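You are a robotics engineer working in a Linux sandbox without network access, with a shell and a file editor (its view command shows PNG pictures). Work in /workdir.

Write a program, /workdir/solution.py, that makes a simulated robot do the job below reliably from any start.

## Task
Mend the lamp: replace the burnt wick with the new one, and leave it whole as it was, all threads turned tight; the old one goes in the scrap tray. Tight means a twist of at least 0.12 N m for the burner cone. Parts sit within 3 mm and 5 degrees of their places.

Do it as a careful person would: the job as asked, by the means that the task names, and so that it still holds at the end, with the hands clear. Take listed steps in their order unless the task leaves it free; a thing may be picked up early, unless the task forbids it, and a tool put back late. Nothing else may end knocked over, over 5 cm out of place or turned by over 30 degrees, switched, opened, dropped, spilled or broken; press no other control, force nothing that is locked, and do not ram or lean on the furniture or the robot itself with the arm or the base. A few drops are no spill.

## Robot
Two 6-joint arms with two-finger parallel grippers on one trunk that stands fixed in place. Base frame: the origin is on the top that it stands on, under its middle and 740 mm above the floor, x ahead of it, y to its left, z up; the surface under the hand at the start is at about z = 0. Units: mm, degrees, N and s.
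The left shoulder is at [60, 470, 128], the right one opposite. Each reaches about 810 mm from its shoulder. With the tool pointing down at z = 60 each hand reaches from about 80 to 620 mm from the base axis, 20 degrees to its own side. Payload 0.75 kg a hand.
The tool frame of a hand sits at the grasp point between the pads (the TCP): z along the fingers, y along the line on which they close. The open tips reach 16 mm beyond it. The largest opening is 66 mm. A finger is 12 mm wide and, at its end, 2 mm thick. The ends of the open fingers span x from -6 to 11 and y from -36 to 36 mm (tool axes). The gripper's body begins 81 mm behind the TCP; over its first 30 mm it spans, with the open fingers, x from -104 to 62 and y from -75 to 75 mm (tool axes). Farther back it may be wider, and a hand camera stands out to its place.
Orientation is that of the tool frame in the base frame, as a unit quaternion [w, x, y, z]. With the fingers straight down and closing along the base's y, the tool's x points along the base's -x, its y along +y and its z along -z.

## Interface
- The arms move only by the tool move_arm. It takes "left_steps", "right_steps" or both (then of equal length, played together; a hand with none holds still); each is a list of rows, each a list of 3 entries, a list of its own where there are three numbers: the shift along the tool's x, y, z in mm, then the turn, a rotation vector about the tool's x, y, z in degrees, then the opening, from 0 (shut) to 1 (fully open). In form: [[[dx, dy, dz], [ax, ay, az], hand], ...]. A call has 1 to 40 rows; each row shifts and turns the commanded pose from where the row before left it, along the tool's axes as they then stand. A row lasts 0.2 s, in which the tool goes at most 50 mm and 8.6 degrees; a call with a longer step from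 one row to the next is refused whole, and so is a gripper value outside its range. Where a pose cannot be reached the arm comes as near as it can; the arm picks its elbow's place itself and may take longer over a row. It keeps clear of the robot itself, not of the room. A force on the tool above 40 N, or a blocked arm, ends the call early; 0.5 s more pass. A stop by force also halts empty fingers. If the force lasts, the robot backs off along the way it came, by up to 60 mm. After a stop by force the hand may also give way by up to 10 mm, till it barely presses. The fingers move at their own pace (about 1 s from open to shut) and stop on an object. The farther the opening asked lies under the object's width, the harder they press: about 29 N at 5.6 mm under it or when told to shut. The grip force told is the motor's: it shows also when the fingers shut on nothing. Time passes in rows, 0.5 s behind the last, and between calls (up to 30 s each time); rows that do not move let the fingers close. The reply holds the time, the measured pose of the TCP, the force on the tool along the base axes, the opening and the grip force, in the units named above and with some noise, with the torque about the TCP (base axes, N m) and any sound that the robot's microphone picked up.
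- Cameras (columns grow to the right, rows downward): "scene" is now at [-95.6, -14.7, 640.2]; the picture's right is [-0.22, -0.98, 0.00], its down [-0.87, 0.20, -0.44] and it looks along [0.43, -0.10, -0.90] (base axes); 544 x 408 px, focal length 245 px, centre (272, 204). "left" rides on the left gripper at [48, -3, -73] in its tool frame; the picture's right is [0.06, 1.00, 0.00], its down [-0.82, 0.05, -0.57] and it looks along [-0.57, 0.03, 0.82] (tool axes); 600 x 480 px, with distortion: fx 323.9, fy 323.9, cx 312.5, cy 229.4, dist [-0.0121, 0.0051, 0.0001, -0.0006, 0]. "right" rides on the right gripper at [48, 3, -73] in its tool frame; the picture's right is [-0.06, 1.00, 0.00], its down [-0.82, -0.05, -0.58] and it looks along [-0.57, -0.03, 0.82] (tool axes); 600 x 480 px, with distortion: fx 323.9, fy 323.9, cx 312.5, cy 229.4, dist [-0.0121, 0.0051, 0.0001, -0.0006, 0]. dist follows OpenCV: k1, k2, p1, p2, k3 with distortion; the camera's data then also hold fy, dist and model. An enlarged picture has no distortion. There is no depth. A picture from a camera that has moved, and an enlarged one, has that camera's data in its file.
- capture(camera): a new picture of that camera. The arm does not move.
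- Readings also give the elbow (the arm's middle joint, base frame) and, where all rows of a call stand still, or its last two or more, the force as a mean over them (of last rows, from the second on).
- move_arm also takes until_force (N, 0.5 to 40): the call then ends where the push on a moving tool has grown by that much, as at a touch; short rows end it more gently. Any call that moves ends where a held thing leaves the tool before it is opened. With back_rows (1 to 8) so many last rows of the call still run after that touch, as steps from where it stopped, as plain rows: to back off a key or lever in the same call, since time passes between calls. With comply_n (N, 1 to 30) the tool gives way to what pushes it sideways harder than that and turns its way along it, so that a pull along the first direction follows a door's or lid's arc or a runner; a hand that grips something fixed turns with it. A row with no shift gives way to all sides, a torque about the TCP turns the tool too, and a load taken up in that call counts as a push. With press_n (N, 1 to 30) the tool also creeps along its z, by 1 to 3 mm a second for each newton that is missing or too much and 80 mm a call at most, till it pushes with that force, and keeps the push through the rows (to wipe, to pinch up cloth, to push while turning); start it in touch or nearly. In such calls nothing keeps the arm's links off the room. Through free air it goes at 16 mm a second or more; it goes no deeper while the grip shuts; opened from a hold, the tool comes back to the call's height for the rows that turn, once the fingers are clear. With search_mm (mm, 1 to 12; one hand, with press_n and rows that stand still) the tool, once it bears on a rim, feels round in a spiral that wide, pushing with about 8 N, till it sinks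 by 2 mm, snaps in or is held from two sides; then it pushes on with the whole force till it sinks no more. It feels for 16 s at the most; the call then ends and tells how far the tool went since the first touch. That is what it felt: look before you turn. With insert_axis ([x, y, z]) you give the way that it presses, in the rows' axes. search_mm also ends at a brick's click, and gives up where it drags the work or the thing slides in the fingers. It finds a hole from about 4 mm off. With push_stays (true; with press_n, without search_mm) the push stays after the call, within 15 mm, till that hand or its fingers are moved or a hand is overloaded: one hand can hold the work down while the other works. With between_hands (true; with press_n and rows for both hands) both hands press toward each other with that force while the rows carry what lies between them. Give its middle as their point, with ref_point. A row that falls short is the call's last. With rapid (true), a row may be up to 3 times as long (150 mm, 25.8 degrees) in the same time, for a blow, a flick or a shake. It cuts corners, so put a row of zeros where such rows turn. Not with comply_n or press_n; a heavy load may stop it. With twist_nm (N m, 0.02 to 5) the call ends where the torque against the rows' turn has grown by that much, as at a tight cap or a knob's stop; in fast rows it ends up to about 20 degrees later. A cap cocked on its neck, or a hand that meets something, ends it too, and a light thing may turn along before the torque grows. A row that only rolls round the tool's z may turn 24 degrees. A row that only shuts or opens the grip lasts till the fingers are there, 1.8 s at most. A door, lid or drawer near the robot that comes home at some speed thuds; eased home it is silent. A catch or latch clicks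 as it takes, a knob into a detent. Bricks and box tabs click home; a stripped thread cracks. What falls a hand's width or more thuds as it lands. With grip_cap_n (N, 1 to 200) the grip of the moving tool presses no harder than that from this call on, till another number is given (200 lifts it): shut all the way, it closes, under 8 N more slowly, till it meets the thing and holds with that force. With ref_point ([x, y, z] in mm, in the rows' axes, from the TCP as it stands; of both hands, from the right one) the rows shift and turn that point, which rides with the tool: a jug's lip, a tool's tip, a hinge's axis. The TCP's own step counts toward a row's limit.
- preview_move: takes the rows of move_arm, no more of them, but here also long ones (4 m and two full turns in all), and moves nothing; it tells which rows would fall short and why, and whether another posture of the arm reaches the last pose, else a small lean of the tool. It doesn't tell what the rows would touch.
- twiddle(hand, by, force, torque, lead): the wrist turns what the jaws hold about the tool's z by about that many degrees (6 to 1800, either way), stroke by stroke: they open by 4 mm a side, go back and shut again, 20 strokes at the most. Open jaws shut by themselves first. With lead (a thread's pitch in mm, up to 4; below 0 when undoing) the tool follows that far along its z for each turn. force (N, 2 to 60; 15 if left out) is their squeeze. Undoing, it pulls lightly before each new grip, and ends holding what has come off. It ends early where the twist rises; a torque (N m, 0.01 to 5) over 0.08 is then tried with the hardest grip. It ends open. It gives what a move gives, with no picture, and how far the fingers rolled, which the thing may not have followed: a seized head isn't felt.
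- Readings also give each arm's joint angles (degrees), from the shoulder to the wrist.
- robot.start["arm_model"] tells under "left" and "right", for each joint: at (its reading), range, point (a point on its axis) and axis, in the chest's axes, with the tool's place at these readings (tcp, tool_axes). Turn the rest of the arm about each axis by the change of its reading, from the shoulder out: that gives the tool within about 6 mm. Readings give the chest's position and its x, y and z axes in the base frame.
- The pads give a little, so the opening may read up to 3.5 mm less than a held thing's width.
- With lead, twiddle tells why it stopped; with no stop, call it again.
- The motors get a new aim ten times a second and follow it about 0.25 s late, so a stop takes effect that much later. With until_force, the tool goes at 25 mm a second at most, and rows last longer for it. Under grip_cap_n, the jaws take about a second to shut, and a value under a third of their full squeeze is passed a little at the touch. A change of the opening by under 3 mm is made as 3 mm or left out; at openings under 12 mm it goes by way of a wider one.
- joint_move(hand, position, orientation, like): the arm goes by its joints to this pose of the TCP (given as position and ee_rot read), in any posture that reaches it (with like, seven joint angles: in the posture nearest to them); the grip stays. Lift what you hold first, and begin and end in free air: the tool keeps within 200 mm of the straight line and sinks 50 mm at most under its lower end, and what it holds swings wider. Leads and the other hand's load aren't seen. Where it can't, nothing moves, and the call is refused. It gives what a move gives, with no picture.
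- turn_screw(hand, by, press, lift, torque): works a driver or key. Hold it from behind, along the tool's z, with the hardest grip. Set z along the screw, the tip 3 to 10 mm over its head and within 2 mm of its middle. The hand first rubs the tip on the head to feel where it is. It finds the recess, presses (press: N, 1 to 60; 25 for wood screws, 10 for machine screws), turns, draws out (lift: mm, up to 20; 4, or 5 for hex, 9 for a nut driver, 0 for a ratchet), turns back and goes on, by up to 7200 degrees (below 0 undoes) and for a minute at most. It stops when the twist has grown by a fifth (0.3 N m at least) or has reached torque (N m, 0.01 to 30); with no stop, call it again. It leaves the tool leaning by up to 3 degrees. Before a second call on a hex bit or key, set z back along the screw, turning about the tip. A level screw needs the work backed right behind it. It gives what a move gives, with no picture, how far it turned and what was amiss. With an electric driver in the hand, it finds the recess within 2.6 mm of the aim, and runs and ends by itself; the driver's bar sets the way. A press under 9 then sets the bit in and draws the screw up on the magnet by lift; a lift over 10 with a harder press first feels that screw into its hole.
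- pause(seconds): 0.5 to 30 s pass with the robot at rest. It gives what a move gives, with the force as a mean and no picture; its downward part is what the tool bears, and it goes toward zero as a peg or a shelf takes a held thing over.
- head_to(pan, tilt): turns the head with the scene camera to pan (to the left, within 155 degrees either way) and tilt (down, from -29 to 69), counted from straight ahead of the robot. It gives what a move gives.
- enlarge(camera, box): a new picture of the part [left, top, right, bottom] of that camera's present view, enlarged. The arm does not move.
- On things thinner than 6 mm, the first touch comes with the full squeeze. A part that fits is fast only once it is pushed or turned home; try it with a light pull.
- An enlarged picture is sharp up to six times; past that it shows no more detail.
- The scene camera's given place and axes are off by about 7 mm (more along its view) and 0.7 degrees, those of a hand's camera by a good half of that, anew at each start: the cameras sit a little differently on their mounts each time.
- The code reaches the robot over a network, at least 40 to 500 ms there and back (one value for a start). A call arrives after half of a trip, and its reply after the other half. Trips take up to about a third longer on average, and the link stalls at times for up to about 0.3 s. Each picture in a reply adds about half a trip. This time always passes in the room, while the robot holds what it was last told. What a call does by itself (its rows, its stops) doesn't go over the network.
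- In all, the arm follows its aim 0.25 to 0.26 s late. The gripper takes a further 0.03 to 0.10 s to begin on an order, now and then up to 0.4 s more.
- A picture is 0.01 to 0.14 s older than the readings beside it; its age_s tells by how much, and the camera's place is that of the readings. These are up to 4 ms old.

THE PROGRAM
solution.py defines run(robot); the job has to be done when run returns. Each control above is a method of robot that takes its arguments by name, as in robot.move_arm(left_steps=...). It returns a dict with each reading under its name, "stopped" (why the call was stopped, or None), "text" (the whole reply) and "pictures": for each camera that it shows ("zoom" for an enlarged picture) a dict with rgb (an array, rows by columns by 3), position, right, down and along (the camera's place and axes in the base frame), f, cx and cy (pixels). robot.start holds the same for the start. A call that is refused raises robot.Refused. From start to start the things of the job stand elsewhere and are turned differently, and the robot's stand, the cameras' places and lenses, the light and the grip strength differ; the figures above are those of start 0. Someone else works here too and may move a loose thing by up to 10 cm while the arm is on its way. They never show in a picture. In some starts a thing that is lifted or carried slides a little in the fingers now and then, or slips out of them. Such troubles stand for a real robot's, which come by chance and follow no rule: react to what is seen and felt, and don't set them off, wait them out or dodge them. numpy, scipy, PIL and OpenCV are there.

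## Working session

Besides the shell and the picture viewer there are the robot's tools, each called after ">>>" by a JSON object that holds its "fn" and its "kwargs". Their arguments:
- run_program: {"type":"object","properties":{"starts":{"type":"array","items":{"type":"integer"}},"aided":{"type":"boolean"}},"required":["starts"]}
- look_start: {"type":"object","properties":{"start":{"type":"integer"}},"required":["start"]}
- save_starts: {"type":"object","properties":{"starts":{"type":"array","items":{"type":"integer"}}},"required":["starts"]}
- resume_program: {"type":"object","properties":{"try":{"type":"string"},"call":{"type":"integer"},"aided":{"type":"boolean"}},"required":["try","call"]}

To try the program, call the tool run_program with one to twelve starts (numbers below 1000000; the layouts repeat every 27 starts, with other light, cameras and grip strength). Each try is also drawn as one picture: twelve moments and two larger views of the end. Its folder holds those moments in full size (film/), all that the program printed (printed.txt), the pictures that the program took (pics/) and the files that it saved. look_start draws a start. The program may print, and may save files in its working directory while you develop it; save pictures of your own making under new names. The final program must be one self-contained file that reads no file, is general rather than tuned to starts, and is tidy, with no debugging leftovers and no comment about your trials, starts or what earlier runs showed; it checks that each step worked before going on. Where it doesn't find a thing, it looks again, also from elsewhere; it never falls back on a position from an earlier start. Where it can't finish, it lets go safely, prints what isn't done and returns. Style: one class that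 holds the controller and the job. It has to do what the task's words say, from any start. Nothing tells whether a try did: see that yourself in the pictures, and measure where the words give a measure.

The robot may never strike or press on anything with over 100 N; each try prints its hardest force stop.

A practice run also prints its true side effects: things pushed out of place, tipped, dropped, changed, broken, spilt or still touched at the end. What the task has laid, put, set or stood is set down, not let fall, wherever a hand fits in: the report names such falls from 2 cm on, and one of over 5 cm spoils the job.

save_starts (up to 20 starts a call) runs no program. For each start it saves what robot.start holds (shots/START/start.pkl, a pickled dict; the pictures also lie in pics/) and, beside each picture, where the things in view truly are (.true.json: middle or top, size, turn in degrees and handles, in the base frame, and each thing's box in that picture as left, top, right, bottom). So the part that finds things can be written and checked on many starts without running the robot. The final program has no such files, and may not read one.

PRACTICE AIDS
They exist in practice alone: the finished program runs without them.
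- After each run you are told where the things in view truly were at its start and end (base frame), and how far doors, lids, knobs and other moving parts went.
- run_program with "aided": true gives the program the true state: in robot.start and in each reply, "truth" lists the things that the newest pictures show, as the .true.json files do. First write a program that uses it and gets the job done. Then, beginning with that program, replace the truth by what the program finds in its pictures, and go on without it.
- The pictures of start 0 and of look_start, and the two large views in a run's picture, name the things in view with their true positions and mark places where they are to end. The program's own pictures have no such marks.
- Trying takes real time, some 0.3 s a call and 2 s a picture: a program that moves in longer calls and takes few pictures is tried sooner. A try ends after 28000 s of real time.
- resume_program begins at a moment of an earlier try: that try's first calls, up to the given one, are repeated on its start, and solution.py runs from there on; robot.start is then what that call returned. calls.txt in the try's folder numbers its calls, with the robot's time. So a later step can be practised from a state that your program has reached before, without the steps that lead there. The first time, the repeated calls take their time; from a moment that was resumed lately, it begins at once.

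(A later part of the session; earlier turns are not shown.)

```bash
cd /workdir && cat src/c_vision.py src/d_plan.py
```

```text
    # ------------------------------------------------------------- estimation

    def track(self, name, mean, sigma):
        """Give a name six or more numbers in the filter, forgetting what was known of it."""
        if name not in self.slot:
            self.slot[name] = np.arange(len(self.state), len(self.state) + len(mean))
            self.state = np.r_[self.state, mean]
            self.covariance = np.pad(self.covariance, (0, len(mean)))
        slot = self.slot[name]
        self.state[slot] = mean
        self.covariance[slot, :] = self.covariance[:, slot] = 0
        self.doubt(name, sigma)

    def doubt(self, name, sigma):
        slot = self.slot[name][:len(sigma)]
        self.covariance[slot, slot] += np.square(sigma)

    def put(self, name, point, axes=None, hand=None, sigma=(10, 10, 0.1, 0.05, 0.05, 0)):
        """Record a thing at a pose in the base frame, or in a hand's tool frame."""
        self.things[name] = SimpleNamespace(axes=np.eye(3) if axes is None else axes, hand=hand)
        self.track(name, np.r_[point, 0, 0, 0], sigma)

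    def local_pose(self, name, state=None):
        numbers = (self.state if state is None else state)[self.slot[name]]
        return numbers[:3], self.turned(numbers[3:]) @ self.things[name].axes

    def pose(self, name, state=None):
        """A thing's origin and axes in the base frame."""
        point, axes = self.local_pose(name, state)
        if self.things[name].hand:
            tool_point, tool_axes = self.tool(self.things[name].hand, state=state)
            return tool_point + tool_axes @ point, tool_axes @ axes
        return point.copy(), axes

    def where(self, name):
        return self.pose(name)[0]

    def eye(self, view, state=None):
        """True place and axes of the camera that took a view."""
        error = (self.state if state is None else state)[self.slot[view.camera]][-6:]
        if view.camera == "scene":
            return view.point + error[:3], self.turned(error[3:]) @ view.axes
        point, axes = self.tool(view.camera, view.joints, state)
        mount_point, mount_axes = self.mount[view.camera]
        return point + axes @ (mount_point + error[:3]), axes @ self.turned(error[3:]) @ mount_axes

    # ---------------------------------------------------------------- pictures

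    def view_of(self, camera, picture):
        """A picture with its lens, and its brightness and warmth as two channels."""
        root = np.sqrt(picture["rgb"].astype(np.float32) + 4)
        tint = np.dstack([root.mean(2), root[..., 0] - root[..., 2]])
        return SimpleNamespace(
            camera=camera, tint=cv2.GaussianBlur(tint, (0, 0), 0.8), slopes={},
            joints=self.joints.get(camera), width=self.width(camera) if camera in HANDS else None,
            size=np.array(tint.shape[1::-1]), point=np.array(picture["position"], float),
            axes=Rotation.from_matrix(np.array([picture[k] for k in ("right", "down", "along")]).T).as_matrix(),
            focal=np.array([picture["f"], picture.get("fy", picture["f"])]),
            centre=np.array([picture["cx"], picture["cy"]]) - 0.5, lens=picture.get("dist", np.zeros(5)))

    def snap(self, camera):
        if camera in HANDS:
            moved = np.abs(self.joints[camera] - self.last_look[camera]).max()
            self.last_look[camera] = self.joints[camera]
            self.doubt(camera, np.full(6, min(0.03 + 0.006 * moved, 0.2)))
        return self.view_of(camera, self.robot.capture(camera=camera)["pictures"][camera])

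    @staticmethod
    def pixels(view, points):
        """Where points, given in the camera's frame, show in the picture."""
        flat = np.clip(points[..., :2] / np.maximum(points[..., 2:], 1.0), -3, 3)
        x, y = flat[..., 0], flat[..., 1]
        k1, k2, p1, p2, k3 = view.lens
        r2 = x * x + y * y
        radial = 1 + r2 * (k1 + r2 * (k2 + r2 * k3))
        bent = np.stack([x * radial + 2 * p1 * x * y + p2 * (r2 + 2 * x * x),
                         y * radial + 2 * p2 * x * y + p1 * (r2 + 2 * y * y)], -1)
        return view.centre + view.focal * bent

    def project(self, view, name, points, state=None):
        """Where points of a thing, given in its own frame, show in the picture."""
        eye_point, eye_axes = self.eye(view, state)
        point, axes = self.tool(view.camera, view.joints, state) if name == "fingers" else self.pose(name, state)
        return self.pixels(view, (points @ axes.T + point - eye_point) @ eye_axes)

    # ---------------------------------------------------------------- outlines

    @staticmethod
    def finger_corners(view, side):
        """Four corners along the outline of a finger, as its camera sees it."""
        y = view.width / 2
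        return np.array([(15.96, y + 8.85, -13.3), (9.055, y - 1.5, 16.7), (9.055, y, 16.7),
                         (-1.8, y, 16.82), (-9.27, y, -28.18)]) * (1, side, 1)

    def in_sight(self, view, spots):
        """Which picture points lie inside the frame and beside the fingers."""
        seen = np.all((spots > 3) & (spots < view.size - 4), axis=-1)
        for side in (1, -1) if view.camera in HANDS else ():
            back, _, top, tip, root = self.project(view, "fingers", self.finger_corners(view, side))
            beyond = [side * (spots - a) @ ((b - a)[::-1] * (1, -1)) / np.linalg.norm(b - a)
                      for a, b in ((top, back), (tip, top), (root, tip))]
            seen &= np.max(beyond, axis=0) > 3
        return seen

    @staticmethod
    def cast(bands, eye, rays):
        """First band of a turned part that each ray meets, and after how many ray lengths."""
        r0, z0, r1, z1 = bands.T
        rise = np.where(np.abs(z1 - z0) < 0.01, 0.01, z1 - z0)
        slope = (r1 - r0) / rise
        radius, growth = r0 + slope * (eye[2] - z0), slope * rays[:, 2:]
        a = (rays[:, :2] ** 2).sum(1, keepdims=True) - growth ** 2
        b = (rays[:, :2] @ eye[:2])[:, None] - radius * growth
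        square = b * b - a * (eye[:2] @ eye[:2] - radius ** 2)
        reach = np.full(a.shape, 1e6)
        for sign in (1, -1):
            t = (sign * np.sqrt(np.abs(square)) - b) / (a + 1e-12)
            share = (eye[2] + t * rays[:, 2:] - z0) / rise
            reach = np.where((square >= 0) & (t > 0) & (share >= 0) & (share <= 1) & (t < reach), t, reach)
        return reach.argmin(1), reach.min(1)

    def bands(self, name):
        """The conical bands of a turned thing, with their surfaces."""
        pairs = [pair for line in self.shapes[name] for pair in zip(line, line[1:])]
        return np.array([a[:2] + b[:2] for a, b in pairs], float), [b[2] for _, b in pairs]

    def contours(self, name, eye, spacing):
        """Points and tangents of all rims and flanks that may show as edges from an eye."""
        bands, surfaces = self.bands(name)
        points, tangents = [], []
        facing = []
        for (r0, z0, r1, z1), surface in zip(bands, surfaces):
            facing.append(lambda angle, r=r0, z=z0, dr=r1 - r0, dz=z1 - z0:
                          dz * (eye[0] * np.cos(angle) + eye[1] * np.sin(angle) - r) > dr * (eye[2] - z))
            cosine = (r0 + (r1 - r0) * (eye[2] - z0) / (z1 - z0 + 1e-9)) / (np.hypot(*eye[:2]) + 1e-9)
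            for sign in (1, -1) if abs(cosine) < 1 else ():
                angle = np.arctan2(eye[1], eye[0]) + sign * np.arccos(cosine)
                ends = np.array([(r * np.cos(angle), r * np.sin(angle), z) for r, z in ((r0, z0), (r1, z1))])
                length = np.linalg.norm(ends[1] - ends[0])
                count = int(length / spacing) + 1
                points.append(ends[0] + np.outer((np.arange(count) + 0.5) / count, ends[1] - ends[0]))
                tangents.append(np.tile((ends[1] - ends[0]) / length, (count, 1)))
        for k, band in enumerate(bands):
            joined = k + 1 < len(bands) and np.array_equal(bands[k + 1, :2], band[2:])
            opens = k == 0 or not np.array_equal(bands[k - 1, 2:], band[:2])
            for (r, z), inner in [(band[2:], joined)] + [(band[:2], False)] * opens:
                angle = np.linspace(0, 2 * np.pi, int(2 * np.pi * r / spacing) + 8 * (r > 0), endpoint=False)
                if inner and surfaces[k] == surfaces[k + 1]:
                    angle = angle[facing[k](angle) != facing[k + 1](angle)]
                points.append(np.c_[r * np.cos(angle), r * np.sin(angle), np.full(len(angle), z)])
                tangents.append(np.c_[-np.sin(angle), np.cos(angle), 0 * angle])
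        return np.vstack(points), np.vstack(tangents)

    def surfaces_met(self, name, eye, rays):
        """Surface and distance at which rays from the eye first meet a turned thing.

        Glass counts only on the thing whose outline is being drawn.
        """
        met, nearest = np.full(len(rays), "plain", object), np.full(len(rays), 1e6)
        for other in self.things.keys() & self.shapes.keys():
            bands, surfaces = self.bands(other)
            solid = np.array([other == name or not s.startswith("glass") for s in surfaces])
            if solid.any():
                point, axes = self.pose(other)
                band, reach = self.cast(bands[solid], (eye - point) @ axes, rays @ axes)
                met = np.where(reach < nearest, np.array(surfaces, object)[solid][band], met)
                nearest = np.minimum(reach, nearest)
        return met, nearest

    def outline(self, view, name):
        """The edges that a thing should show: points, tangents and the change in tint across them."""
        if name in FACES or name == "fingers":
            points, tangents, steps = self.wire_outline(view, name)
        else:
            eye = self.eye(view)[0]
            point, axes = self.pose(name)
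            size = self.bands(name)[0].max()
            spacing = min(5 * np.linalg.norm(eye - point) / view.focal[0], size / 25)
            points, tangents = self.contours(name, (eye - point) @ axes, max(spacing, size / 60))
            rays = points @ axes.T + point - eye
            distance = np.linalg.norm(rays, axis=1, keepdims=True)
            aside = np.cross(rays, tangents @ axes.T)
            aside *= 0.12 / (np.linalg.norm(aside, axis=1, keepdims=True) + 1e-9)
            (back, back_at), (front, front_at) = (self.surfaces_met(name, eye, (rays + s * aside) / distance)
                                                  for s in (-1, 1))
            gaps = np.array([back_at, front_at]) - distance.T
            keep = (gaps.max(0) > -1.5) & (gaps.min(0) > -5) & (gaps.min(0) < 5) & (back != front)
            steps = np.array([np.subtract(TINT[b.split()[0]], TINT[a.split()[0]]) for a, b in zip(back, front)])
            points, tangents, steps = points[keep], tangents[keep], steps[keep]
        if name != "fingers":
            seen = self.in_sight(view, self.project(view, name, points))
            points, tangents, steps = points[seen], tangents[seen], steps[seen]
        return SimpleNamespace(name=name, points=points, tangents=tangents, full=70,
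                               steps=steps / np.maximum(np.linalg.norm(steps, axis=1, keepdims=True), 1e-6))

    def wire_outline(self, view, name):
        """Points, tangents and steps in tint along the straight edges of a square thing or the fingers."""
        lines = []
        for side in (1, -1) if name == "fingers" else ():
            back, thin, top, tip, root = self.finger_corners(view, side)
            lines += [(a, b, n, (side, 0)) for a, b, n in ((back, thin, 25), (top, tip, 8), (tip, root, 25))]
        for half, front, back, tint in FACES.get(name, ()):
            point, axes = self.pose(name)
            eye = (self.eye(view)[0] - point) @ axes
            corners = np.array([(-half, *front), (half, *front), (half, *back), (-half, *back)])
            for a, b in zip(corners, np.roll(corners, -1, axis=0)):
                wall_shows = name == "block" and np.cross(b - a, eye - a)[2] < 0
                flat = (1, 1, not wall_shows)
                lines.append((a * flat, b * flat, 24 // len(FACES[name]), np.negative(tint)))
        points, tangents, steps = [], [], []
        for a, b, count, step in lines:
            points += [a + share * (b - a) for share in (np.arange(count) + 1) / (count + 1)]
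            tangents += [(b - a) / np.linalg.norm(b - a)] * count
            steps += [step] * count
        return np.array(points), np.array(tangents), np.array(steps, float)

    def on_picture(self, view, edges, state=None):
        """Picture points of an outline and the unit normals there."""
        spots, ahead = self.project(view, edges.name, np.array([edges.points, edges.points + 0.01 * edges.tangents]), state)
        along = ahead - spots
        return spots, along[:, ::-1] * (-1, 1) / (np.linalg.norm(along, axis=1, keepdims=True) + 1e-12)

    # ----------------------------------------------------------------- fitting

    @staticmethod
    def agreement(slope, steps):
        """How well slopes of tint bear out expected steps, from -1 to 1; no step expects any edge."""
        along = slope[..., 0] * steps[..., 0] + slope[..., 1] * steps[..., 1]
        strength = np.where(steps.any(-1), along, 0.5 * np.abs(slope[..., 0]))
        return strength, strength / (np.abs(strength) + 0.35)

    def best_shifts(self, view, edges, radius, count=1):
        """Shifts within a radius (pixels) that lay an outline best on the picture, with their scores."""
        spots, normals = self.on_picture(view, edges)
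        signed = np.flatnonzero(edges.steps.any(1))
        if len(signed) < 20:
            return []
        stride = 2 if np.ptp(spots, axis=0).max() > 70 else 1
        if stride not in view.slopes:
            smooth = cv2.GaussianBlur(view.tint, (0, 0), 0.4 + 1.3 * (stride - 1))
            slopes = np.dstack([np.gradient(smooth, axis=1), np.gradient(smooth, axis=0)]) * stride
            view.slopes[stride] = np.pad(slopes, ((160, 160), (160, 160), (0, 0)))
        shifts = np.arange(-int(min(radius, 150)), int(min(radius, 150)) + 1, stride)
        signed = signed[::len(signed) // 150 + 1]
        score = np.zeros((len(shifts), len(shifts)), np.float32)
        for k in signed:
            x, y = np.clip(np.round(spots[k]), 0, view.size - 1).astype(int) + 160 + shifts[0]
            window = view.slopes[stride][y:y + len(shifts) * stride:stride, x:x + len(shifts) * stride:stride]
            strength = window @ np.float32(np.outer(normals[k], edges.steps[k]).ravel())
            score += strength / (np.abs(strength) + 0.35) / len(signed)
        found = []
        for _ in range(count):
            row, column = np.unravel_index(score.argmax(), score.shape)
            found.append((score[row, column], np.array([shifts[column], shifts[row]], float)))
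            score[max(row - 3, 0):row + 4, max(column - 3, 0):column + 4] = -1
        return found

    def nearest_edges(self, view, edges, spots, normals, spread):
        """For each outline point the offset to the likeliest edge along its normal, and its weight."""
        along = np.arange(-np.ceil(2.5 * spread) - 1, np.ceil(2.5 * spread) + 1.1, 0.5)
        line = np.float32(spots[:, None] + normals[:, None] * along[:, None])
        tint = cv2.remap(view.tint, line, None, cv2.INTER_CUBIC, borderMode=cv2.BORDER_REPLICATE)
        strength, score = self.agreement(2 * np.gradient(tint, axis=1), edges.steps[:, None])
        peak = (strength[:, 1:-1] >= strength[:, 2:]) & (strength[:, 1:-1] > strength[:, :-2])
        weight = peak * np.maximum(score[:, 1:-1], 0) * np.exp(-0.5 * (along[1:-1] / spread) ** 2)
        row, best = np.arange(len(spots)), weight.argmax(1)
        before, top, after = (strength[row, best + k] for k in range(3))
        offset = along[best + 1] + 0.25 * (before - after) / np.minimum(before + after - 2 * top, -1e-6)
        return np.clip(offset, along[0], along[-1]), weight[row, best]

    @staticmethod
    def picture_flaws(spots, normals, edges):
        """Edge shifts that blur, bloom and an imperfect model cause without any change of pose."""
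        spread = 0.005 * (spots - spots.mean(0))
        return np.c_[0.25 * normals, normals * spread[:, :1], normals * spread[:, 1:], 0.3 * edges.steps[:, 0]]

    def fit(self, view, edges, shift, loose):
        """Lay an outline on the picture's edges, starting from a shift.

        The thing's pose is given the extra doubt `loose`. Returns the quality of
        the fit and its normal equations, without changing the filter.
        """
        own = self.slot.get(edges.name, np.zeros(0, int))
        free = np.r_[self.slot[view.camera], own]
        prior = self.covariance[np.ix_(free, free)] + np.diag(np.r_[np.zeros(len(free) - len(own)), np.square(loose)])
        state = self.state.copy()
        aim = self.on_picture(view, edges)[0] + shift
        for round_, spread in enumerate((2, 2, 3, 2.5, 2, 1.5, 1.2, 1, 1, 1)):
            spots, normals = self.on_picture(view, edges, state)
            if round_ < 2:
                offset, weight = ((aim - spots) * normals).sum(1), np.ones(len(spots))
            else:
                offset, weight = self.nearest_edges(view, edges, spots, normals, spread)
            if round_ in (0, 2, 6):
                slope = np.zeros((len(spots), len(free)))
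                for column, index in enumerate(free):
                    nudged = state.copy()
                    nudged[index] += 0.01
                    slope[:, column] = ((self.project(view, edges.name, edges.points, nudged) - spots) * normals).sum(1) * 100
            weight_of = weight / (0.4 * spread) ** 2 * min(1.0, 60 / len(spots))
            flaws = self.picture_flaws(spots, normals, edges)
            weighted, flawed = slope.T * weight_of, flaws.T * weight_of
            weighted -= weighted @ flaws @ np.linalg.solve(flawed @ flaws + np.eye(flaws.shape[1]), flawed)
            matrix = weighted @ slope
            vector = weighted @ (offset + slope @ (state - self.state)[free])
            gain = np.linalg.solve(np.eye(len(free)) + matrix @ prior, vector)
            state[free] = self.state[free] + prior @ gain
        quality, strain = weight[edges.steps.any(1)].mean(), gain @ prior @ gain
        return SimpleNamespace(merit=quality * self.share_seen(edges) - 0.003 * strain, quality=quality, strain=strain,
                               state=state, free=free, matrix=matrix, vector=vector, evidence=vector @ prior @ gain)

    def adopt(self, name, found, loose):
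        """Put a fit into the filter; a thing that is clearly not where it was has moved."""
        free, unit = found.free, np.eye(len(found.free))
        prior = self.covariance[np.ix_(free, free)]
        unmoved = found.vector @ prior @ np.linalg.solve(unit + found.matrix @ prior, found.vector)
        if found.evidence - unmoved > 12:
            self.doubt(name, loose)
        gain = self.covariance[:, free] @ np.linalg.inv(unit + found.matrix @ self.covariance[np.ix_(free, free)])
        self.state = self.state + gain @ found.vector
        self.covariance = self.covariance - gain @ found.matrix @ self.covariance[free]
        self.covariance = (self.covariance + self.covariance.T) / 2

    @staticmethod
    def share_seen(edges):
        return np.sqrt(min(edges.steps.any(1).sum() / edges.full, 1))

    def best_fit(self, view, name, radius, loose):
        """The best fit of a thing within a radius (pixels) of where it is believed to be, if it is in sight."""
        edges = self.outline(view, name)
        fits = [self.fit(view, edges, shift, loose) for _, shift in self.best_shifts(view, edges, radius, 3)]
        return max(fits, key=lambda fit: fit.merit, default=None)

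    def measure(self, view, name, radius=25, loose=(15, 15, 0, 0, 0, 0), least=0.35):
        """Fit a thing near where it is believed to be; tell whether it was seen."""
        loose = () if name == "fingers" else loose
        found = self.best_fit(view, name, radius, loose)
        self.last_fit = found
        if not found or found.merit < least:
            return False
        self.adopt(name, found, loose)
        return True

    def search(self, views, name, stances, cell):
        """Seek a thing all over the bench; return likely poses, the best first.

        Stances are the (height, axes) in which the thing may rest on the table.
        """
        loose = (cell, cell, 0, 0, 0, 15 * (len(stances) > 1))
        guesses, found = [], []
        for view in views:
            for x, y in product(*(np.arange(low + cell / 2, high, cell) for low, high in BENCH)):
                radius = view.focal[0] * (0.6 * cell / np.linalg.norm(self.eye(view)[0] - (x, y, 50)) + self.wobble(view))
                for height, axes in stances:
                    self.put(name, (x, y, height), axes)
                    edges = self.outline(view, name)
                    guesses += [(score * self.share_seen(edges), view, (x, y, height), axes, edges, shift)
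                                for score, shift in self.best_shifts(view, edges, radius)]
        for _, view, point, axes, edges, shift in sorted(guesses, key=lambda guess: -guess[0])[:40]:
            self.put(name, point, axes)
            pose = self.pose(name, self.fit(view, edges, shift, loose).state)
            if all(np.linalg.norm(pose[0] - other[1][0]) > 12 or np.trace(pose[1].T @ other[1][1]) < 2.9 for other in found):
                self.put(name, *pose)
                fits = [self.best_fit(each, name, 6 + each.focal[0] * self.wobble(each), loose) for each in views]
                merits = sorted([fit.merit for fit in fits if fit] + [0, 0])
                found.append((merits[-1] + 0.5 * merits[-2], pose))
        del self.things[name]
        return sorted(found, key=lambda each: -each[0])

    def wobble(self, view):
        """How far, in radians, a camera's line of sight may be off."""
        slot = self.slot[view.camera]
        turns = np.zeros((3, len(slot)))
        for column, index in enumerate(slot):
            nudged = self.state.copy()
            nudged[index] += 1
            turns[:, column] = self.eye(view, nudged)[1][:, 2] - self.eye(view)[1][:, 2]
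        return 2 * np.sqrt(np.trace(turns @ self.covariance[np.ix_(slot, slot)] @ turns.T))

    # ---------------------------------------------------------------- planning

    def hand_points(self, hand, opening):
        """Points on the fingers, the gripper's body and what it holds, in the tool frame."""
        points = [(x, side * (opening / 2 + y), 16.7 - depth)
                  for depth, side in product((0, 6, 14, 24, 36, 50, 65, 80), (1, -1))
                  for x, y in product((-2 - 0.17 * depth, 9 + 0.23 * depth), (0, 2 + 0.3 * depth))]
        for x, y, z in product(np.linspace(-104, 62, 7), np.linspace(-75, 75, 7), (-81, -111, -160)):
            if z == -81 or abs(y) == 75 or abs(x + 21) == 83:
                rounded = 110 / max(np.hypot(x, y), 110)
                points.append((x * rounded, y * rounded, z))
        if self.held(hand):
            point, axes = self.local_pose(self.held(hand))
            points += [point + axes @ (r * np.cos(angle), r * np.sin(angle), z)
                       for r, z in self.bands(self.held(hand))[0].reshape(-1, 2)[::3]
                       for angle in np.radians(np.arange(0, 360, 45))]
        return np.array(points)

    def distance(self, name, points):
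        """About how far points are from a thing; below zero inside it."""
        point, axes = self.pose(name)
        x, y, z = np.moveaxis((points - point) @ axes, -1, 0)
        if name in FACES:
            half, (y0, z0), (y1, z1), _ = FACES[name][0]
            above = ((z - z0) * (y1 - y0) - (y - y0) * (z1 - z0)) / np.hypot(y1 - y0, z1 - z0)
            return np.max([np.abs(x) - half, y0 - y, y - y1, z - z1, above], axis=0)
        radius, nearest = np.hypot(x, y), np.inf
        for r0, z0, r1, z1 in self.bands(name)[0]:
            if z1 > z0:
                nearest = np.minimum(nearest, np.maximum(radius - max(r0, r1), np.maximum(z0 - z, z - z1)))
        return nearest

    def room(self, points, ignore=()):
        """How far points are from the robot's trunk and from all that stands on the table."""
        x, y, z = np.moveaxis(points, -1, 0)
        gaps = [np.hypot(x - MAST_TOP[0] * z / MAST_TOP[2], y) - 25, np.maximum(np.hypot(x, y) - 55, z - 105)]
        gaps += [np.maximum(np.hypot(x - at[0], y - at[1]) - 110, z - at[2]) for at in self.shoulder.values()]
        gaps += [self.distance(name, points) for name, thing in self.things.items() if not thing.hand and name not in ignore]
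        return np.min(gaps, axis=0)

    def clearance(self, hand, joints, opening, ignore=()):
        """Least room round the arm, its hand and its load, for arrays of joint readings.

        The table counts for the gripper's body, and for all of the hand unless it is ignored.
        """
        elbow, wrist, point, axes = self.links(hand, joints + self.offsets(hand))
        own = self.hand_points(hand, opening)
        points = point[..., None, :] + own @ np.swapaxes(axes, -1, -2)
        share = np.linspace(0, 1, 7)[:, None]
        arm = np.concatenate([elbow[..., None, :] + share * (end - elbow)[..., None, :]
                              for end in (wrist, (elbow + self.shoulder[hand]) / 2)], axis=-2)
        low = points[..., own[:, 2] < -80 if "table" in ignore else slice(None), 2]
        return np.min([self.room(points, ignore).min(-1), self.room(arm, ignore).min(-1) - 45, low.min(-1)], axis=0)

    def choose(self, hand, points, axes, rises, opening, ignore, costs=0.0):
        """Cost and index of the best of some tool poses, from which the tool must also rise so far."""
        joints = self.joints_for(hand, points[:, None] + np.outer(rises, UP), axes[:, None])
        slack = np.minimum(joints - JOINT_LOW, JOINT_HIGH - joints)
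        cramped = np.maximum(1 - slack / (20, 8, 45, 40, 8, 20), 0) ** 2
        costs = costs + 4 * cramped.sum(-1).max(-1) + np.abs(joints[:, 0]) @ (0, 0, 0, 0.01, 0, 0.003)
        costs = np.where(self.within_range(joints).all(1), costs, np.inf)
        best = np.inf, 0
        for index in np.argsort(costs):
            if costs[index] >= best[0]:
                break
            room = self.clearance(hand, joints[index], opening, ignore).min()
            if room > 3:
                best = min(best, (costs[index] + 5 * max(1 - room / 25, 0) ** 2, index))
        return best

    def travel(self, hand, goal):
        """Go to joint readings by the quickest way that keeps clear of everything."""
        start, detours = self.joints[hand], []
        for joints in (start, goal):
            point, axes = self.tool(hand, joints)
            raised = self.joints_for(hand, point + np.outer((30, 70, 120, 180, 250), UP), axes)
            drawn_in = [np.r_[joints[0], arm, joints[5]] for arm in ((-27, 90, 0, 117), (-5, 70, 0, 115))]
            detours.append([joints, *raised[self.within_range(raised)], *drawn_in])
        ways = [self.through([start, first, second, goal]) for first, second in product(*detours)]
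        best = np.inf, None
        for path in sorted(ways, key=len):
            if len(path) < best[0]:
                room = self.clearance(hand, np.vstack([start, path]), self.width(hand))
                points = self.tool(hand, np.vstack([start, path]))[0]
                wanted = np.min([room[end] + 0.3 * np.linalg.norm(points - points[end], axis=1) for end in (0, -1)], axis=0)
                if room.min() > min(room[0], room[-1], 10) - 3:
                    best = min(best, (len(path) + 2 * np.max(np.minimum(wanted, 30) - room), path), key=lambda way: way[0])
        if best[1] is None:
            raise RuntimeError(f"the {hand} hand finds no clear way")
        if not self.follow(hand, best[1]):
            raise LookupError(f"the {hand} hand was stopped on its way")

    def through(self, corners):
        """Joint readings, row by row, along straight legs between corners."""
        legs = [a + np.outer(self.easing(np.abs((b - a) / JOINT_PACE).max()), b - a)
                for a, b in zip(corners, corners[1:]) if np.abs(b - a).max() > 1e-6]
        return np.vstack(legs or corners[-1:])

    def go(self, hand, point, axes):
        """Travel to a true pose, after the other arm has got out of the way."""
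        for other in set(HANDS) - {hand}:
            self.stow(other)
        self.travel(hand, self.joints_for(hand, point, axes))

    def lookout(self, hand, inward, reach=180, height=360):
        """Joint readings for looking over the table from a waist turned inward by so much."""
        heading = -inward if hand == "left" else inward
        point = self.shoulder[hand] * (1, 1, 0) + self.about(2, heading) @ (reach, 0, height)
        return self.joints_for(hand, point, self.pointing_down(heading))

    def stow(self, hand):
        if abs(self.tool(hand)[0][1]) < 380 or self.tool(hand)[0][2] < 300:
            self.travel(hand, self.lookout(hand, 20))
```

```bash
cd /workdir && cat src/e_job.py; cat dbg.py exp.py build.py lg.sh snapf.py
```

```text
    # ----------------------------------------------------------------- finding

    def survey(self):
        """Views of the whole table, from the scene camera and from each free hand."""
        views = []
        for hand in HANDS:
            self.stow(hand)
        for hand in HANDS:
            if not self.held(hand):
                self.fingers(hand, FULL_OPENING)
                for inward in (35, 65, 90) if hand == "left" else (65, 90):
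                    self.travel(hand, self.lookout(hand, inward))
                    views.append(self.snap(hand))
        return views + [self.snap("scene")]

    def stances(self, name, lying=False):
        """The heights and axes in which a thing may rest on the table."""
        if name in FACES:
            yaws = range(-140, -39, 10) if name == "leaflet" else range(0, 180, 12)
            return [(0, self.about(2, yaw)) for yaw in yaws]
        if lying:
            return [(self.foot_height(name, LYING[name]), self.about(2, yaw) @ self.about(1, LYING[name]))
                    for yaw in range(0, 360, 20)]
        return [(0, np.eye(3))]

    def foot_height(self, name, tilt):
        """How high the middle of a part's foot is when the part touches the ground at a tilt."""
        r, z = self.bands(name)[0].reshape(-1, 2).T
        angle = np.radians(tilt)[..., None]
        return np.max(r * np.sin(angle) - z * np.cos(angle), axis=-1)

    def find(self, name, views):
        """Seek a thing in views and keep its pose; tell whether it was found."""
        found = self.search(views, name, self.stances(name), CELL.get(name, 120))
        if name in LYING and (not found or found[0][0] < 0.8):
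            found = sorted(found + self.search(views, name, self.stances(name, True), 160), key=lambda each: -each[0])
        if not found or found[0][0] < 0.6:
            return False
        self.put(name, *found[0][1], sigma=(25, 25, 0.1, 0.05, 0.05, 5))
        for view in views:
            self.measure(view, name, 6 + view.focal[0] * self.wobble(view), loose=(0,) * 6, least=0.45)
        return True

    def look_around(self, names):
        """Find things, looking again from other places if one does not show."""
        views = self.survey()
        for name in names:
            for reach in (320, 400, None):
                if self.find(name, views):
                    break
                if reach is None:
                    raise RuntimeError(f"the {name} is nowhere to be seen")
                for hand in HANDS:
                    if not self.held(hand):
                        for inward in (50, 85):
                            self.travel(hand, self.lookout(hand, inward, reach, 320))
                            views.append(self.snap(hand))
                        self.stow(hand)

    def sight(self, hand, name, radius=25):
        """Measure a thing, and the lamp if it is near, with a hand's camera."""
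        view = self.snap(hand)
        if self.held(hand):
            self.measure(view, self.held(hand), 8, loose=(3, 0, 6, 0, 3, 0), least=0.3)
        if not self.measure(view, name, radius, loose=(15, 15, 0, 0, 0, 10 * self.lies(name))):
            raise LookupError(f"the {name} is not where it was")

    def lies(self, name):
        return self.pose(name)[1][2, 2] < 0.7

    # ---------------------------------------------------------------- handling

    def stack(self, parts):
        """Record which parts are on the lamp; they are seen as one thing with it."""
        self.on_lamp = parts
        self.shapes["lamp"] = PROFILES["lamp"] + [[(r, z + PARTS[name].seat, surface) for r, z, surface in line]
                                                  for name in parts for line in PROFILES[name]]

    def top(self, name):
        return self.bands(name)[0][:, 1::2].max()

    def top_without(self, name):
        """Height of the lamp without one of its parts."""
        return max([134] + [PARTS[other].seat + self.top(other) for other in self.on_lamp if other != name])

    def seat_pose(self, name):
        return self.where("lamp") + PARTS[name].seat * UP, np.eye(3)

    def part_pose(self, name):
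        return self.seat_pose(name) if name in self.on_lamp else self.pose(name)

    def grasp_point(self, name, axes, pose=None):
        """Where the grasp point of a tool with these axes has to be to grip a part."""
        point, own_axes = pose or self.part_pose(name)
        pad = (2, 0, 14) if own_axes[2, 2] < 0.7 else (0, 0, 10) if name == "cone" else (2, 0, 10)
        return point + PARTS[name].grip * own_axes[:, 2] - axes @ pad

    def plan_grasp(self, hand, name, lean, support):
        """The best grasp of a part with the fingers at an angle to its axis, and how far to rise before and after."""
        point, own_axes = self.seat_pose(name) if support == "lamp" else self.pose(name)
        axes = own_axes @ self.pointing_down(np.arange(0, 360, 15), lean)
        slant = np.degrees(np.arccos(-axes[:, 2, 2].clip(-1, 1)))
        costs = 0.03 * (abs(lean) + slant) + 5 * (abs(lean) > 60)
        costs[(np.abs(axes[:, 2, 1]) > 0.05) | (slant > 50) | (slant > 1) * (name == "cone" and own_axes[2, 2] > 0.7)] = np.inf
        points = self.grasp_point(name, axes, (point, own_axes))
        top = max(point[2] + self.top(name) * own_axes[2, 2], self.top_without(name) * (support == "lamp"))
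        hover = max(top + 33 - points[0, 2], 40)
        lift = max(hover, (self.top_without(name) + 12 - point[2]) * (support == "lamp"))
        cost, index = self.choose(hand, points, axes, (0, hover, lift), PARTS[name].width + 24, (support, "table"), costs)
        return SimpleNamespace(cost=cost, hand=hand, axes=axes[index], hover=hover, lift=lift, support=support)

    def best_grasp(self, name, wanted, place):
        """The best grasp by either hand, seeing to it that a part for the lamp can be put on as it is held."""
        grasps = []
        for hand, lean in product([self.lamp_hand] if name in self.on_lamp else HANDS, LEANS):
            grasp = self.plan_grasp(hand, name, lean, "lamp" if name in self.on_lamp else name)
            if place == "lamp" and grasp.cost < np.inf:
                grasp.cost += min(self.plan_grasp(hand, name, lean, "lamp").cost if hand == wanted else np.inf, 8)
            else:
                grasp.cost += 8 * (hand != wanted)
            grasps.append(grasp)
        return min(grasps, key=lambda grasp: grasp.cost)

    def close_on(self, name, grasp):
        """Look at a part from above, go down round it and shut the fingers."""
        hand, axes, part = grasp.hand, grasp.axes, PARTS[name]
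        self.fingers(hand, FULL_OPENING)
        self.go(hand, self.grasp_point(name, axes) + grasp.hover * UP, axes)
        self.sight(hand, grasp.support, 70)
        self.move(hand, self.grasp_point(name, axes) + grasp.hover * UP, axes, within=2)
        self.sight(hand, grasp.support)
        self.fingers(hand, part.width + 24)
        self.move(hand, self.grasp_point(name, axes), axes, step=8, within=1.2)
        self.measure(self.snap(hand), grasp.support, 12)
        self.squeeze(hand, name)

    def squeeze(self, hand, name):
        if abs(self.fingers(hand, 0, grip_cap_n=PARTS[name].squeeze) - PARTS[name].width + 1) > 4:
            raise LookupError(f"the fingers have missed the {name}")

    def pick(self, name, grasp):
        """Take a part up and tell which hand holds it."""
        if grasp.cost == np.inf:
            raise RuntimeError(f"no hand can get at the {name}")
        hand = grasp.hand
        if name == "cone" and name in self.on_lamp:
            self.unscrew(grasp)
        else:
            self.close_on(name, grasp)
        (point, axes), (tool_point, tool_axes) = self.part_pose(name), self.tool(hand)
        if name == "cone" and name in self.on_lamp:
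            point = point + THREAD_LENGTH * UP
        grip = (point + PARTS[name].grip * axes[:, 2] - tool_point) @ tool_axes * (1, 0, 1)
        along = axes[:, 2] @ tool_axes
        axes = self.about(1, np.degrees(np.arctan2(along[0], along[2])))
        self.put(name, grip - PARTS[name].grip * axes[:, 2], axes, hand, sigma=(0.8, 0.2, 1.5, 0.3, 0.5, 0))
        self.stack([other for other in self.on_lamp if other != name])
        self.doubt("lamp", (1, 1))
        self.move(hand, tool_point + grasp.lift * UP, grasp.axes, step=10)
        return hand

    def tool_for(self, hand, foot, axes):
        """Tool poses at which the held part has its foot and axes so."""
        point, own_axes = self.local_pose(self.held(hand))
        tool_axes = axes @ own_axes.T
        return foot - tool_axes @ point, tool_axes

    def let_go(self, hand, rise):
        """Open the fingers on a part that has been set down, and draw the hand up."""
        name = self.held(hand)
        self.relax(hand)
        del self.things[name]
        self.fingers(hand, PARTS[name].width + 20)
        self.rise(hand, rise, step=8)
        self.fingers(hand, FULL_OPENING)

    def free_spots(self, name, hands, wanted_room):
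        """Spots on the table for a part, and what speaks against each."""
        spots = np.array([(x, y, 0.0) for x in range(20, 381, 20) for y in range(-340, 341, 20)])
        room = self.room(spots + 10 * UP) - self.bands(name)[0][:, 0::2].max()
        costs = 0.1 * np.maximum(wanted_room - room, 0) + 0.003 * np.linalg.norm(spots - self.where("lamp"), axis=1)
        for other in self.things.keys() & {"lamp", "tray", "new wick", "cone"} - {name}:
            needed = 170 if name == "chimney" or other == "lamp" else 110
            costs += 0.04 * np.maximum(needed - np.linalg.norm(spots - self.where(other), axis=1), 0)
        for hand in hands:
            costs += 0.02 * np.maximum(np.linalg.norm(spots[:, :2] - self.shoulder[hand][:2], axis=1) - 470, 0)
        best = [index for index in np.argsort(costs) if room[index] > 25][:60]
        return spots[best], costs[best]

    def set_down(self, hand, foot, axes):
        """Lower the held part till it rests at a pose, and let it go."""
        name = self.held(hand)
        point, tool_axes = self.tool_for(hand, foot, axes)
        self.move(hand, point + 10 * UP, tool_axes, step=10)
        self.feel_down(hand, point, tool_axes, 15)
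        point = np.r_[self.where(name)[:2], foot[2]]
        self.let_go(hand, 50)
        self.put(name, point, axes, sigma=(2, 2, 0.1, 0.05, 0.05, 0))

    def park(self, hand, name, taker):
        """Stand the held part on a free spot where a hand can take it again.

        A part that is held crosswise is laid down instead, so that it can be gripped at a slant.
        """
        tilt = LYING[name] * 1.0 if self.local_pose(name)[1][2, 2] > -0.4 else 0.0
        spots, costs = self.free_spots(name, {hand, taker}, 130 if tilt else 60)
        spot, yaw, spin = np.reshape(np.meshgrid(range(len(spots)), range(0, 360, 20), (0, 180)[:1 + bool(tilt)]), (3, -1))
        axes = self.about(2, yaw) @ self.about(1, tilt) @ self.about(2, spin)
        feet = spots[spot] + self.foot_height(name, tilt) * UP
        outward = (feet - self.shoulder[taker]) * (1, 1, 0)
        costs = costs[spot] + 6 * np.abs(np.sum(axes[..., 2] * outward, axis=1)) / np.linalg.norm(outward, axis=1)
        points, tool_axes = self.tool_for(hand, feet, axes)
        cost, index = self.choose(hand, points, tool_axes, (0, 45), PARTS[name].width + 24, ("table",), costs)
        if cost == np.inf:
            raise RuntimeError(f"there is no room to set the {name} down")
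        self.go(hand, points[index] + 45 * UP, tool_axes[index])
        self.measure(self.snap(hand), name, 8, loose=(3, 0, 6, 0, 3, 0), least=0.3)
        self.set_down(hand, feet[index], axes[index])
        self.sight(hand, name)

    def scrap(self, hand, name):
        """Lay the held wick in the tray, slanting so that it comes to lie; tell whether the hand reaches."""
        yaw, spin, tilt = np.reshape(np.meshgrid(range(0, 360, 15), (0, 180), (30, 38, 70, LYING[name])), (3, -1))
        axes = self.about(2, yaw) @ self.about(1, tilt) @ self.about(2, spin)
        offsets = self.about(2, yaw) @ (-22, 0, 4) + np.outer(self.foot_height(name, tilt), UP)
        points, tool_axes = self.tool_for(hand, self.where("tray") + offsets, axes)
        costs = 0.1 * np.maximum(38 - tilt, 0) + 100 * np.maximum(tool_axes[:, 2, 2] + 0.7, 0)
        cost, index = self.choose(hand, points, tool_axes, (0, 60), 30, ("table", "tray"), costs)
        if cost > 8:
            return False
        self.go(hand, points[index] + 60 * UP, tool_axes[index])
        self.sight(hand, "tray", 50)
        self.set_down(hand, self.where("tray") + offsets[index], axes[index])
        del self.things[name]
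        self.snap(hand)
        return True

    def fit_on(self, hand, name):
        """Put the held part in its seat on the lamp; tell whether the hand could go there."""
        part, spins = PARTS[name], np.arange(0, 360, 10)
        if hand != self.lamp_hand or self.local_pose(name)[1][2, 2] > -0.85:
            return False
        above = self.top_without(name) + 12 - part.seat
        points, axes = self.tool_for(hand, self.where("lamp") + part.seat * UP, self.about(2, spins))
        costs = 0.0
        if name == "cone":
            costs = 0.1 * np.abs(self.joints_for(hand, points, axes)[:, 5] - self.stroke_range(hand)[0])
        cost, index = self.choose(hand, points, axes, (0, above), part.width + 20, ("lamp",), costs)
        if cost == np.inf:
            return False

        def seated():
            return self.tool_for(hand, self.where("lamp") + part.seat * UP, self.about(2, spins[index]))

        self.go(hand, points[index] + above * UP, axes[index])
        for attempt in range(8):
            if name != "shade":
                self.sight(hand, "lamp", 40)
            point, axes = seated()
            self.move(hand, point + (above if attempt == 0 else part.entry + 8) * UP, axes, within=1.5, tip=self.local_pose(name)[0])
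            self.move(hand, point + (part.entry + 8) * UP, axes, step=10, within=1.0, tip=self.local_pose(name)[0])
            if name != "shade":
                self.sight(hand, "lamp", 15)
            point, axes = seated()
            self.move(hand, point + (part.entry + 3) * UP, axes, step=5, within=0.7, tip=self.local_pose(name)[0])
            short = self.feel_down(hand, point + THREAD_LENGTH * UP * (name == "cone"), axes, 8)
            if short < 0.5 * part.entry:
                break
            self.relax(hand)
            self.rise(hand, part.entry + 8 - short, step=5)
        else:
            raise RuntimeError(f"the {name} does not go into its seat")
        if name == "cone":
            self.screw_on(hand)
        self.let_go(hand, max(self.top_without(None), part.seat + self.top(name)) + 33 - self.tool(hand)[0][2])
        self.stack(self.on_lamp + [name])
        self.doubt("lamp", (1, 1))
        self.sight(hand, "lamp")
        return True

    # -------------------------------------------------------------- the thread

    def cone_joints(self, hand, height, spin):
        """Joint readings for gripping the cone, so far above its seat, with the wrist at an angle."""
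        point = self.where("lamp") + (PARTS["cone"].seat + PARTS["cone"].grip + 10 + height) * UP
        heading = np.degrees(np.arctan2(*(point - self.shoulder[hand])[1::-1]))
        joints = self.joints_for(hand, point, self.pointing_down(heading))
        return joints + np.multiply.outer(spin - joints[5], np.eye(6)[5])

    def stroke_range(self, hand):
        """The widest range through which the wrist can turn over the lamp without meeting anything."""
        spins = np.arange(-150, 151, 10)
        free = self.clearance(hand, self.cone_joints(hand, 0, spins), 50, ("lamp",)) > 3
        runs = np.split(spins, np.flatnonzero(np.diff(free)) + 1)[int(not free[0])::2]
        return max(runs, key=len)[[0, -1]]

    def turn(self, hand, by, press=0.0, pace=8.0, **options):
        """Turn the gripped cone, following its thread; tell how far the wrist went and whether all the way."""
        start, (point, axes) = self.joints[hand], self.tool(hand)
        change = self.joints_for(hand, point - THREAD_PITCH * by / 360 * UP, axes) - start + by * np.eye(6)[5]
        lead = self.push_lead(hand, -press * UP) if press else WEIGHT_LEAD
        if press:
            self.play(hand, np.array([start + lead] * 2))
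        count = int(abs(by) / pace) + 1
        done = self.play(hand, start + lead + np.outer(np.r_[1:count + 1, count] / count, change), **options)
        self.relax(hand)
        return abs(self.joints[hand][5] - start[5]), done

    def regrip(self, hand, height, spin):
        """Let the cone go, turn the wrist back and grip it again."""
        self.fingers(hand, 46)
        self.follow(hand, self.through([self.joints[hand], self.cone_joints(hand, height + 2, spin)]))
        self.measure(self.snap(hand), "lamp", 15)
        self.move(hand, *self.tool(hand, self.cone_joints(hand, height, spin)), step=5, within=0.8)
        self.squeeze(hand, "cone")

    def unscrew(self, grasp):
        """Grip the cone and turn it off its thread; the lamp is held down for the first hard part."""
        hand, total = grasp.hand, 360 * THREAD_LENGTH / THREAD_PITCH + 90
        low, high = self.stroke_range(hand)
        grasp.axes = self.tool(hand, self.cone_joints(hand, 0, high))[1]
        self.close_on("cone", grasp)
        turned = self.turn(hand, -40, press=6, pace=4)[0]
        while True:
            turned += self.turn(hand, max(low - self.joints[hand][5], turned - total))[0]
            if turned > total - 10:
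                break
            self.regrip(hand, THREAD_PITCH * turned / 360, high)
        grasp.axes = self.tool(hand)[1]

    def screw_on(self, hand):
        """Turn the cone down its thread till it meets its seat, then tighten it."""
        low, high = self.stroke_range(hand)
        self.relax(hand)
        turned = 0
        for _ in range(12):
            angle, done = self.turn(hand, high - self.joints[hand][5], press=2, twist_nm=0.1)
            turned += angle
            if not done:
                break
            held = self.things.pop("cone")
            self.regrip(hand, max(THREAD_LENGTH - THREAD_PITCH * turned / 360, 0), low)
            self.things["cone"] = held
        for _ in range(3):
            self.turn(hand, 30, press=6, pace=2, twist_nm=0.2)

    # ----------------------------------------------------------------- the job

    def bring(self, name, place):
        """Take a part to the table, the tray or the lamp, by way of the table if it must change hands."""
        wanted = self.lamp_hand
        for _ in range(8):
            hand = self.pick(name, self.best_grasp(name, wanted, place))
            if place == "table":
                return self.park(hand, name, wanted)
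            if self.scrap(hand, name) if place == "tray" else self.fit_on(hand, name):
                return
            if place == "tray":
                wanted = HANDS[hand == "left"]
            self.park(hand, name, wanted)

    def mend(self):
        self.stack(["burnt wick", "cone", "chimney", "shade"])
        for hand in HANDS:
            self.measure(self.view_of(hand, self.robot.start["pictures"][hand]), "fingers", 30)
        self.look_around(["lamp", "leaflet", "tray", "block", "new wick"])
        self.lamp_hand = min(HANDS, key=lambda hand: np.linalg.norm(self.where("lamp") - self.shoulder[hand]))
        for name, place in STEPS:
            self.bring(name, place)
        for hand in HANDS:
            self.stow(hand)
import pickle, copy, time, traceback, functools
np.set_printoptions(precision=1, suppress=True, linewidth=200)
LOG = open('log.txt', 'w')
def say(*a):
    print(*a, file=LOG, flush=True)


class Spy:
    def __init__(self, robot):
        self.robot, self.start, self.Refused = robot, robot.start, robot.Refused
        self.log, self.shots, self.truth = [('start', {}, self.lean(robot.start))], 0, {}
        self.note(robot.start)

    @staticmethod
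    def lean(r):
        d = dict(r)
        d['pictures'] = {c: {a: b for a, b in p.items() if a != 'rgb'} for c, p in r.get('pictures', {}).items()}
        d.pop('arm_model', None)
        return d

    def note(self, r):
        for t in r.get('truth') or []:
            if 'centre' in t: self.truth[t['name']] = t

    def __getattr__(self, name):
        def call(**kw):
            r = getattr(self.robot, name)(**kw)
            self.log.append((name, kw, self.lean(r)))
            self.note(r)
            self.shots += bool(r.get('pictures'))
            if r.get('stopped') or name not in ('move_arm', 'capture', 'enlarge') or 'out of reach' in r['text'] or 'sound' in r['text'].lower():
                say('   !! call', len(self.log) - 1, name, '|', r.get('stopped'), '|', ' '.join(l for l in r['text'].splitlines() if not l.startswith(('left_', 'right_', 'chest', 'head', 'clock')))[:300])
            return r
        return call


TRUE = {'lamp': 'blue lamp base', 'cone': 'burner cone', 'chimney': 'glass chimney', 'shade': 'lamp shade', 'tray': 'scrap tray'}
class Dev(LampMender):
    KEEP = ('state', 'covariance', 'slot', 'things', 'shapes', 'joints', 'on_lamp', 'lamp_hand')

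    def __init__(self, robot):
        self.records = []
        super().__init__(Spy(robot))

    def stamp(self):
        return 'c%d t%.0f' % (len(self.robot.log) - 1, self.reading['clock'])

    def view_of(self, camera, picture):
        view = super().view_of(camera, picture)
        view.shot = self.robot.shots
        self.record(view, 'snap', ())
        return view

    def record(self, view, what, args):
        d = {k: copy.deepcopy(getattr(self, k)) for k in self.KEEP}
        d['reading'] = Spy.lean(self.reading)
        self.records.append(dict(self=d, shot=view.shot, camera=view.camera, what=what, args=args, call=len(self.robot.log) - 1, truth=dict(self.robot.truth)))

    def true_of(self, name):
        t = self.robot.truth.get(TRUE.get(name, name))
        return 'true %s z%.0f tilt %s yaw %s' % (np.array(t['centre'][:2]), t['foot_top_z'][0], t['tilt'], t['yaw']) if t else ''

    def measure(self, view, name, *a, **k):
        self.record(view, 'measure', (name, a, k))
        self.last_fit = None
        before = self.local_pose(name)[0].copy() if name in self.things else 0
        ok = super().measure(view, name, *a, **k)
        f = self.last_fit
        extra = ''
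        if name in self.things:
            extra = '%s d%s' % (self.where(name), self.local_pose(name)[0] - before)
            if self.things[name].hand: extra += ' inhand %s rot %s' % (self.local_pose(name)[0], self.state[self.slot[name]][3:5])
        say('     ', self.stamp(), 'shot', view.shot, 'rec', len(self.records) - 1, view.camera, 'measure', name, 'ok' if ok else 'NO', f and ('m%.2f q%.2f s%.0f' % (f.merit, f.quality, f.strain)), extra, self.true_of(name))
        return ok

    def search(self, views, name, *a, **k):
        t = time.time()
        found = super().search(views, name, *a, **k)
        say('     search', name, '%.0fs' % (time.time() - t), [(round(s, 2), p[0].round().tolist()) for s, p in found[:4]])
        return found

    def tell(self, hand, tag, aim=None):
        p, R = self.tool(hand)
        r = self.reading
        say('   ', self.stamp(), tag, hand, 'tcp', p, '' if aim is None else 'err %s' % (p - aim), 'F', r[hand + '_contact_force'], 'Tz', r[hand + '_ft_torque'][2], 'w', r[hand + '_grip_width'], 'q', self.joints[hand].round())

    def move(self, hand, point, *a, **k):
        n = len(self.robot.log); r = super().move(hand, point, *a, **k); self.tell(hand, 'move*%d' % (len(self.robot.log) - n), point); return r

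    def travel(self, hand, goal):
        super().travel(hand, goal); self.tell(hand, 'travel', self.tool(hand, goal)[0])

    def feel_down(self, hand, point, *a):
        self.feeling = point
        try: return super().feel_down(hand, point, *a)
        finally: self.feeling = None

    def follow(self, hand, *a, **k):
        r = super().follow(hand, *a, **k)
        if getattr(self, 'feeling', None) is not None: self.tell(hand, '  feel %.1f' % (self.tool(hand, a[0][-1])[0][2] - self.feeling[2]), self.feeling)
        return r

    def squeeze(self, hand, name):
        try: super().squeeze(hand, name)
        finally: self.tell(hand, 'squeeze %s' % self.reading[hand + '_grasp_force'])

    def relax(self, hand):
        self.tell(hand, 'before relax'); super().relax(hand)

    def turn(self, hand, by, *a, **k):
        r = super().turn(hand, by, *a, **k); self.tell(hand, 'turn %.0f %s -> %.0f %s' % (by, k, *r))
        if self.robot.truth: self.robot.capture(camera=hand); say('        ', self.true_of('lamp'), '|', self.true_of('cone'))
        return r

    def choose(self, hand, points, axes, *a):
        r = super().choose(hand, points, axes, *a); len(a[0]) == 2 and say('    choose', hand, '%.1f' % r[0], points[r[1]], 'z', axes[r[1]][:, 2].round(2).tolist()); return r

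    def pick(self, name, g):
        say('    grasp', g.hand, '%.1f' % g.cost, 'z', g.axes[:, 2].round(2).tolist(), 'hover %.0f lift %.0f' % (g.hover, g.lift)); return super().pick(name, g)

    def bring(self, name, place):
        self.checkpoint('%s>%s' % (name.replace(' ', ''), place)); say('=====', self.stamp(), name, place); return super().bring(name, place)

    def dump(self):
        pickle.dump(dict(points=getattr(self, 'points', {}), log=self.robot.log, records=self.records, last={k: getattr(self, k) for k in self.KEEP}), open('log.pkl', 'wb'))

    def checkpoint(self, tag):
        d = copy.deepcopy({k: v for k, v in self.__dict__.items() if k not in ('robot', 'records', 'points', 'last_fit', 'reading')})
        d['reading'] = Spy.lean(self.reading)
        self.__dict__.setdefault('points', {})[tag] = (len(self.robot.log) - 1, d)

    @classmethod
    def restore(cls, robot, blob):
        import base64, zlib
        self = cls.__new__(cls)
        self.__dict__.update(pickle.loads(zlib.decompress(base64.b64decode(blob))))
        self.robot, self.records = Spy(robot), []
        return self
def run(robot):
    m = Dev(robot)
    try:
        m.mend()
        print('finished', m.stamp())
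    except Exception as e:
        say(traceback.format_exc()); print('FAILED', m.stamp(), repr(e))
    finally:
        m.dump()
import sys,glob
src=''.join(open(f).read() for f in sorted(glob.glob('src/*.py')))
open('core.py','w').write(src)
if len(sys.argv)>1: open('solution.py','w').write(src+''.join('\n\n'+open(f).read() for f in sys.argv[1:] if f!='final'))
#!/bin/bash
# lg.sh RUN [from-pattern] [lines]
sed -e 's/\[ */[/g; s/  */ /g; s/\. / /g; s/\.\]/]/g; s/ measure / /; s/ left / /; s/ right / /' runs/$1/log.txt | grep -v '^ *File\|^ *\^\|^Traceback' | awk -v p="${2:-.}" '$0~p{f=1} f' | head -${3:-200} | cut -c1-${4:-190}
import sys,pickle,base64,zlib
L=pickle.load(open(f'runs/{sys.argv[1]}/log.pkl','rb'))
if len(sys.argv)<3: print({k:v[0] for k,v in L['points'].items()}); sys.exit()
n,d=L['points'][sys.argv[2]]
open('snap.py','w').write('BLOB=%r\n'%base64.b64encode(zlib.compress(pickle.dumps(d))))
print('call',n)
```

```bash
cd /workdir; ls runs | tail -12
```

```text
015_start23
015_start24
015_start4
015_start6
015_start8
015_start9
016_start0
016_start14
016_start2
016_start5
016_start6
016_start9
```

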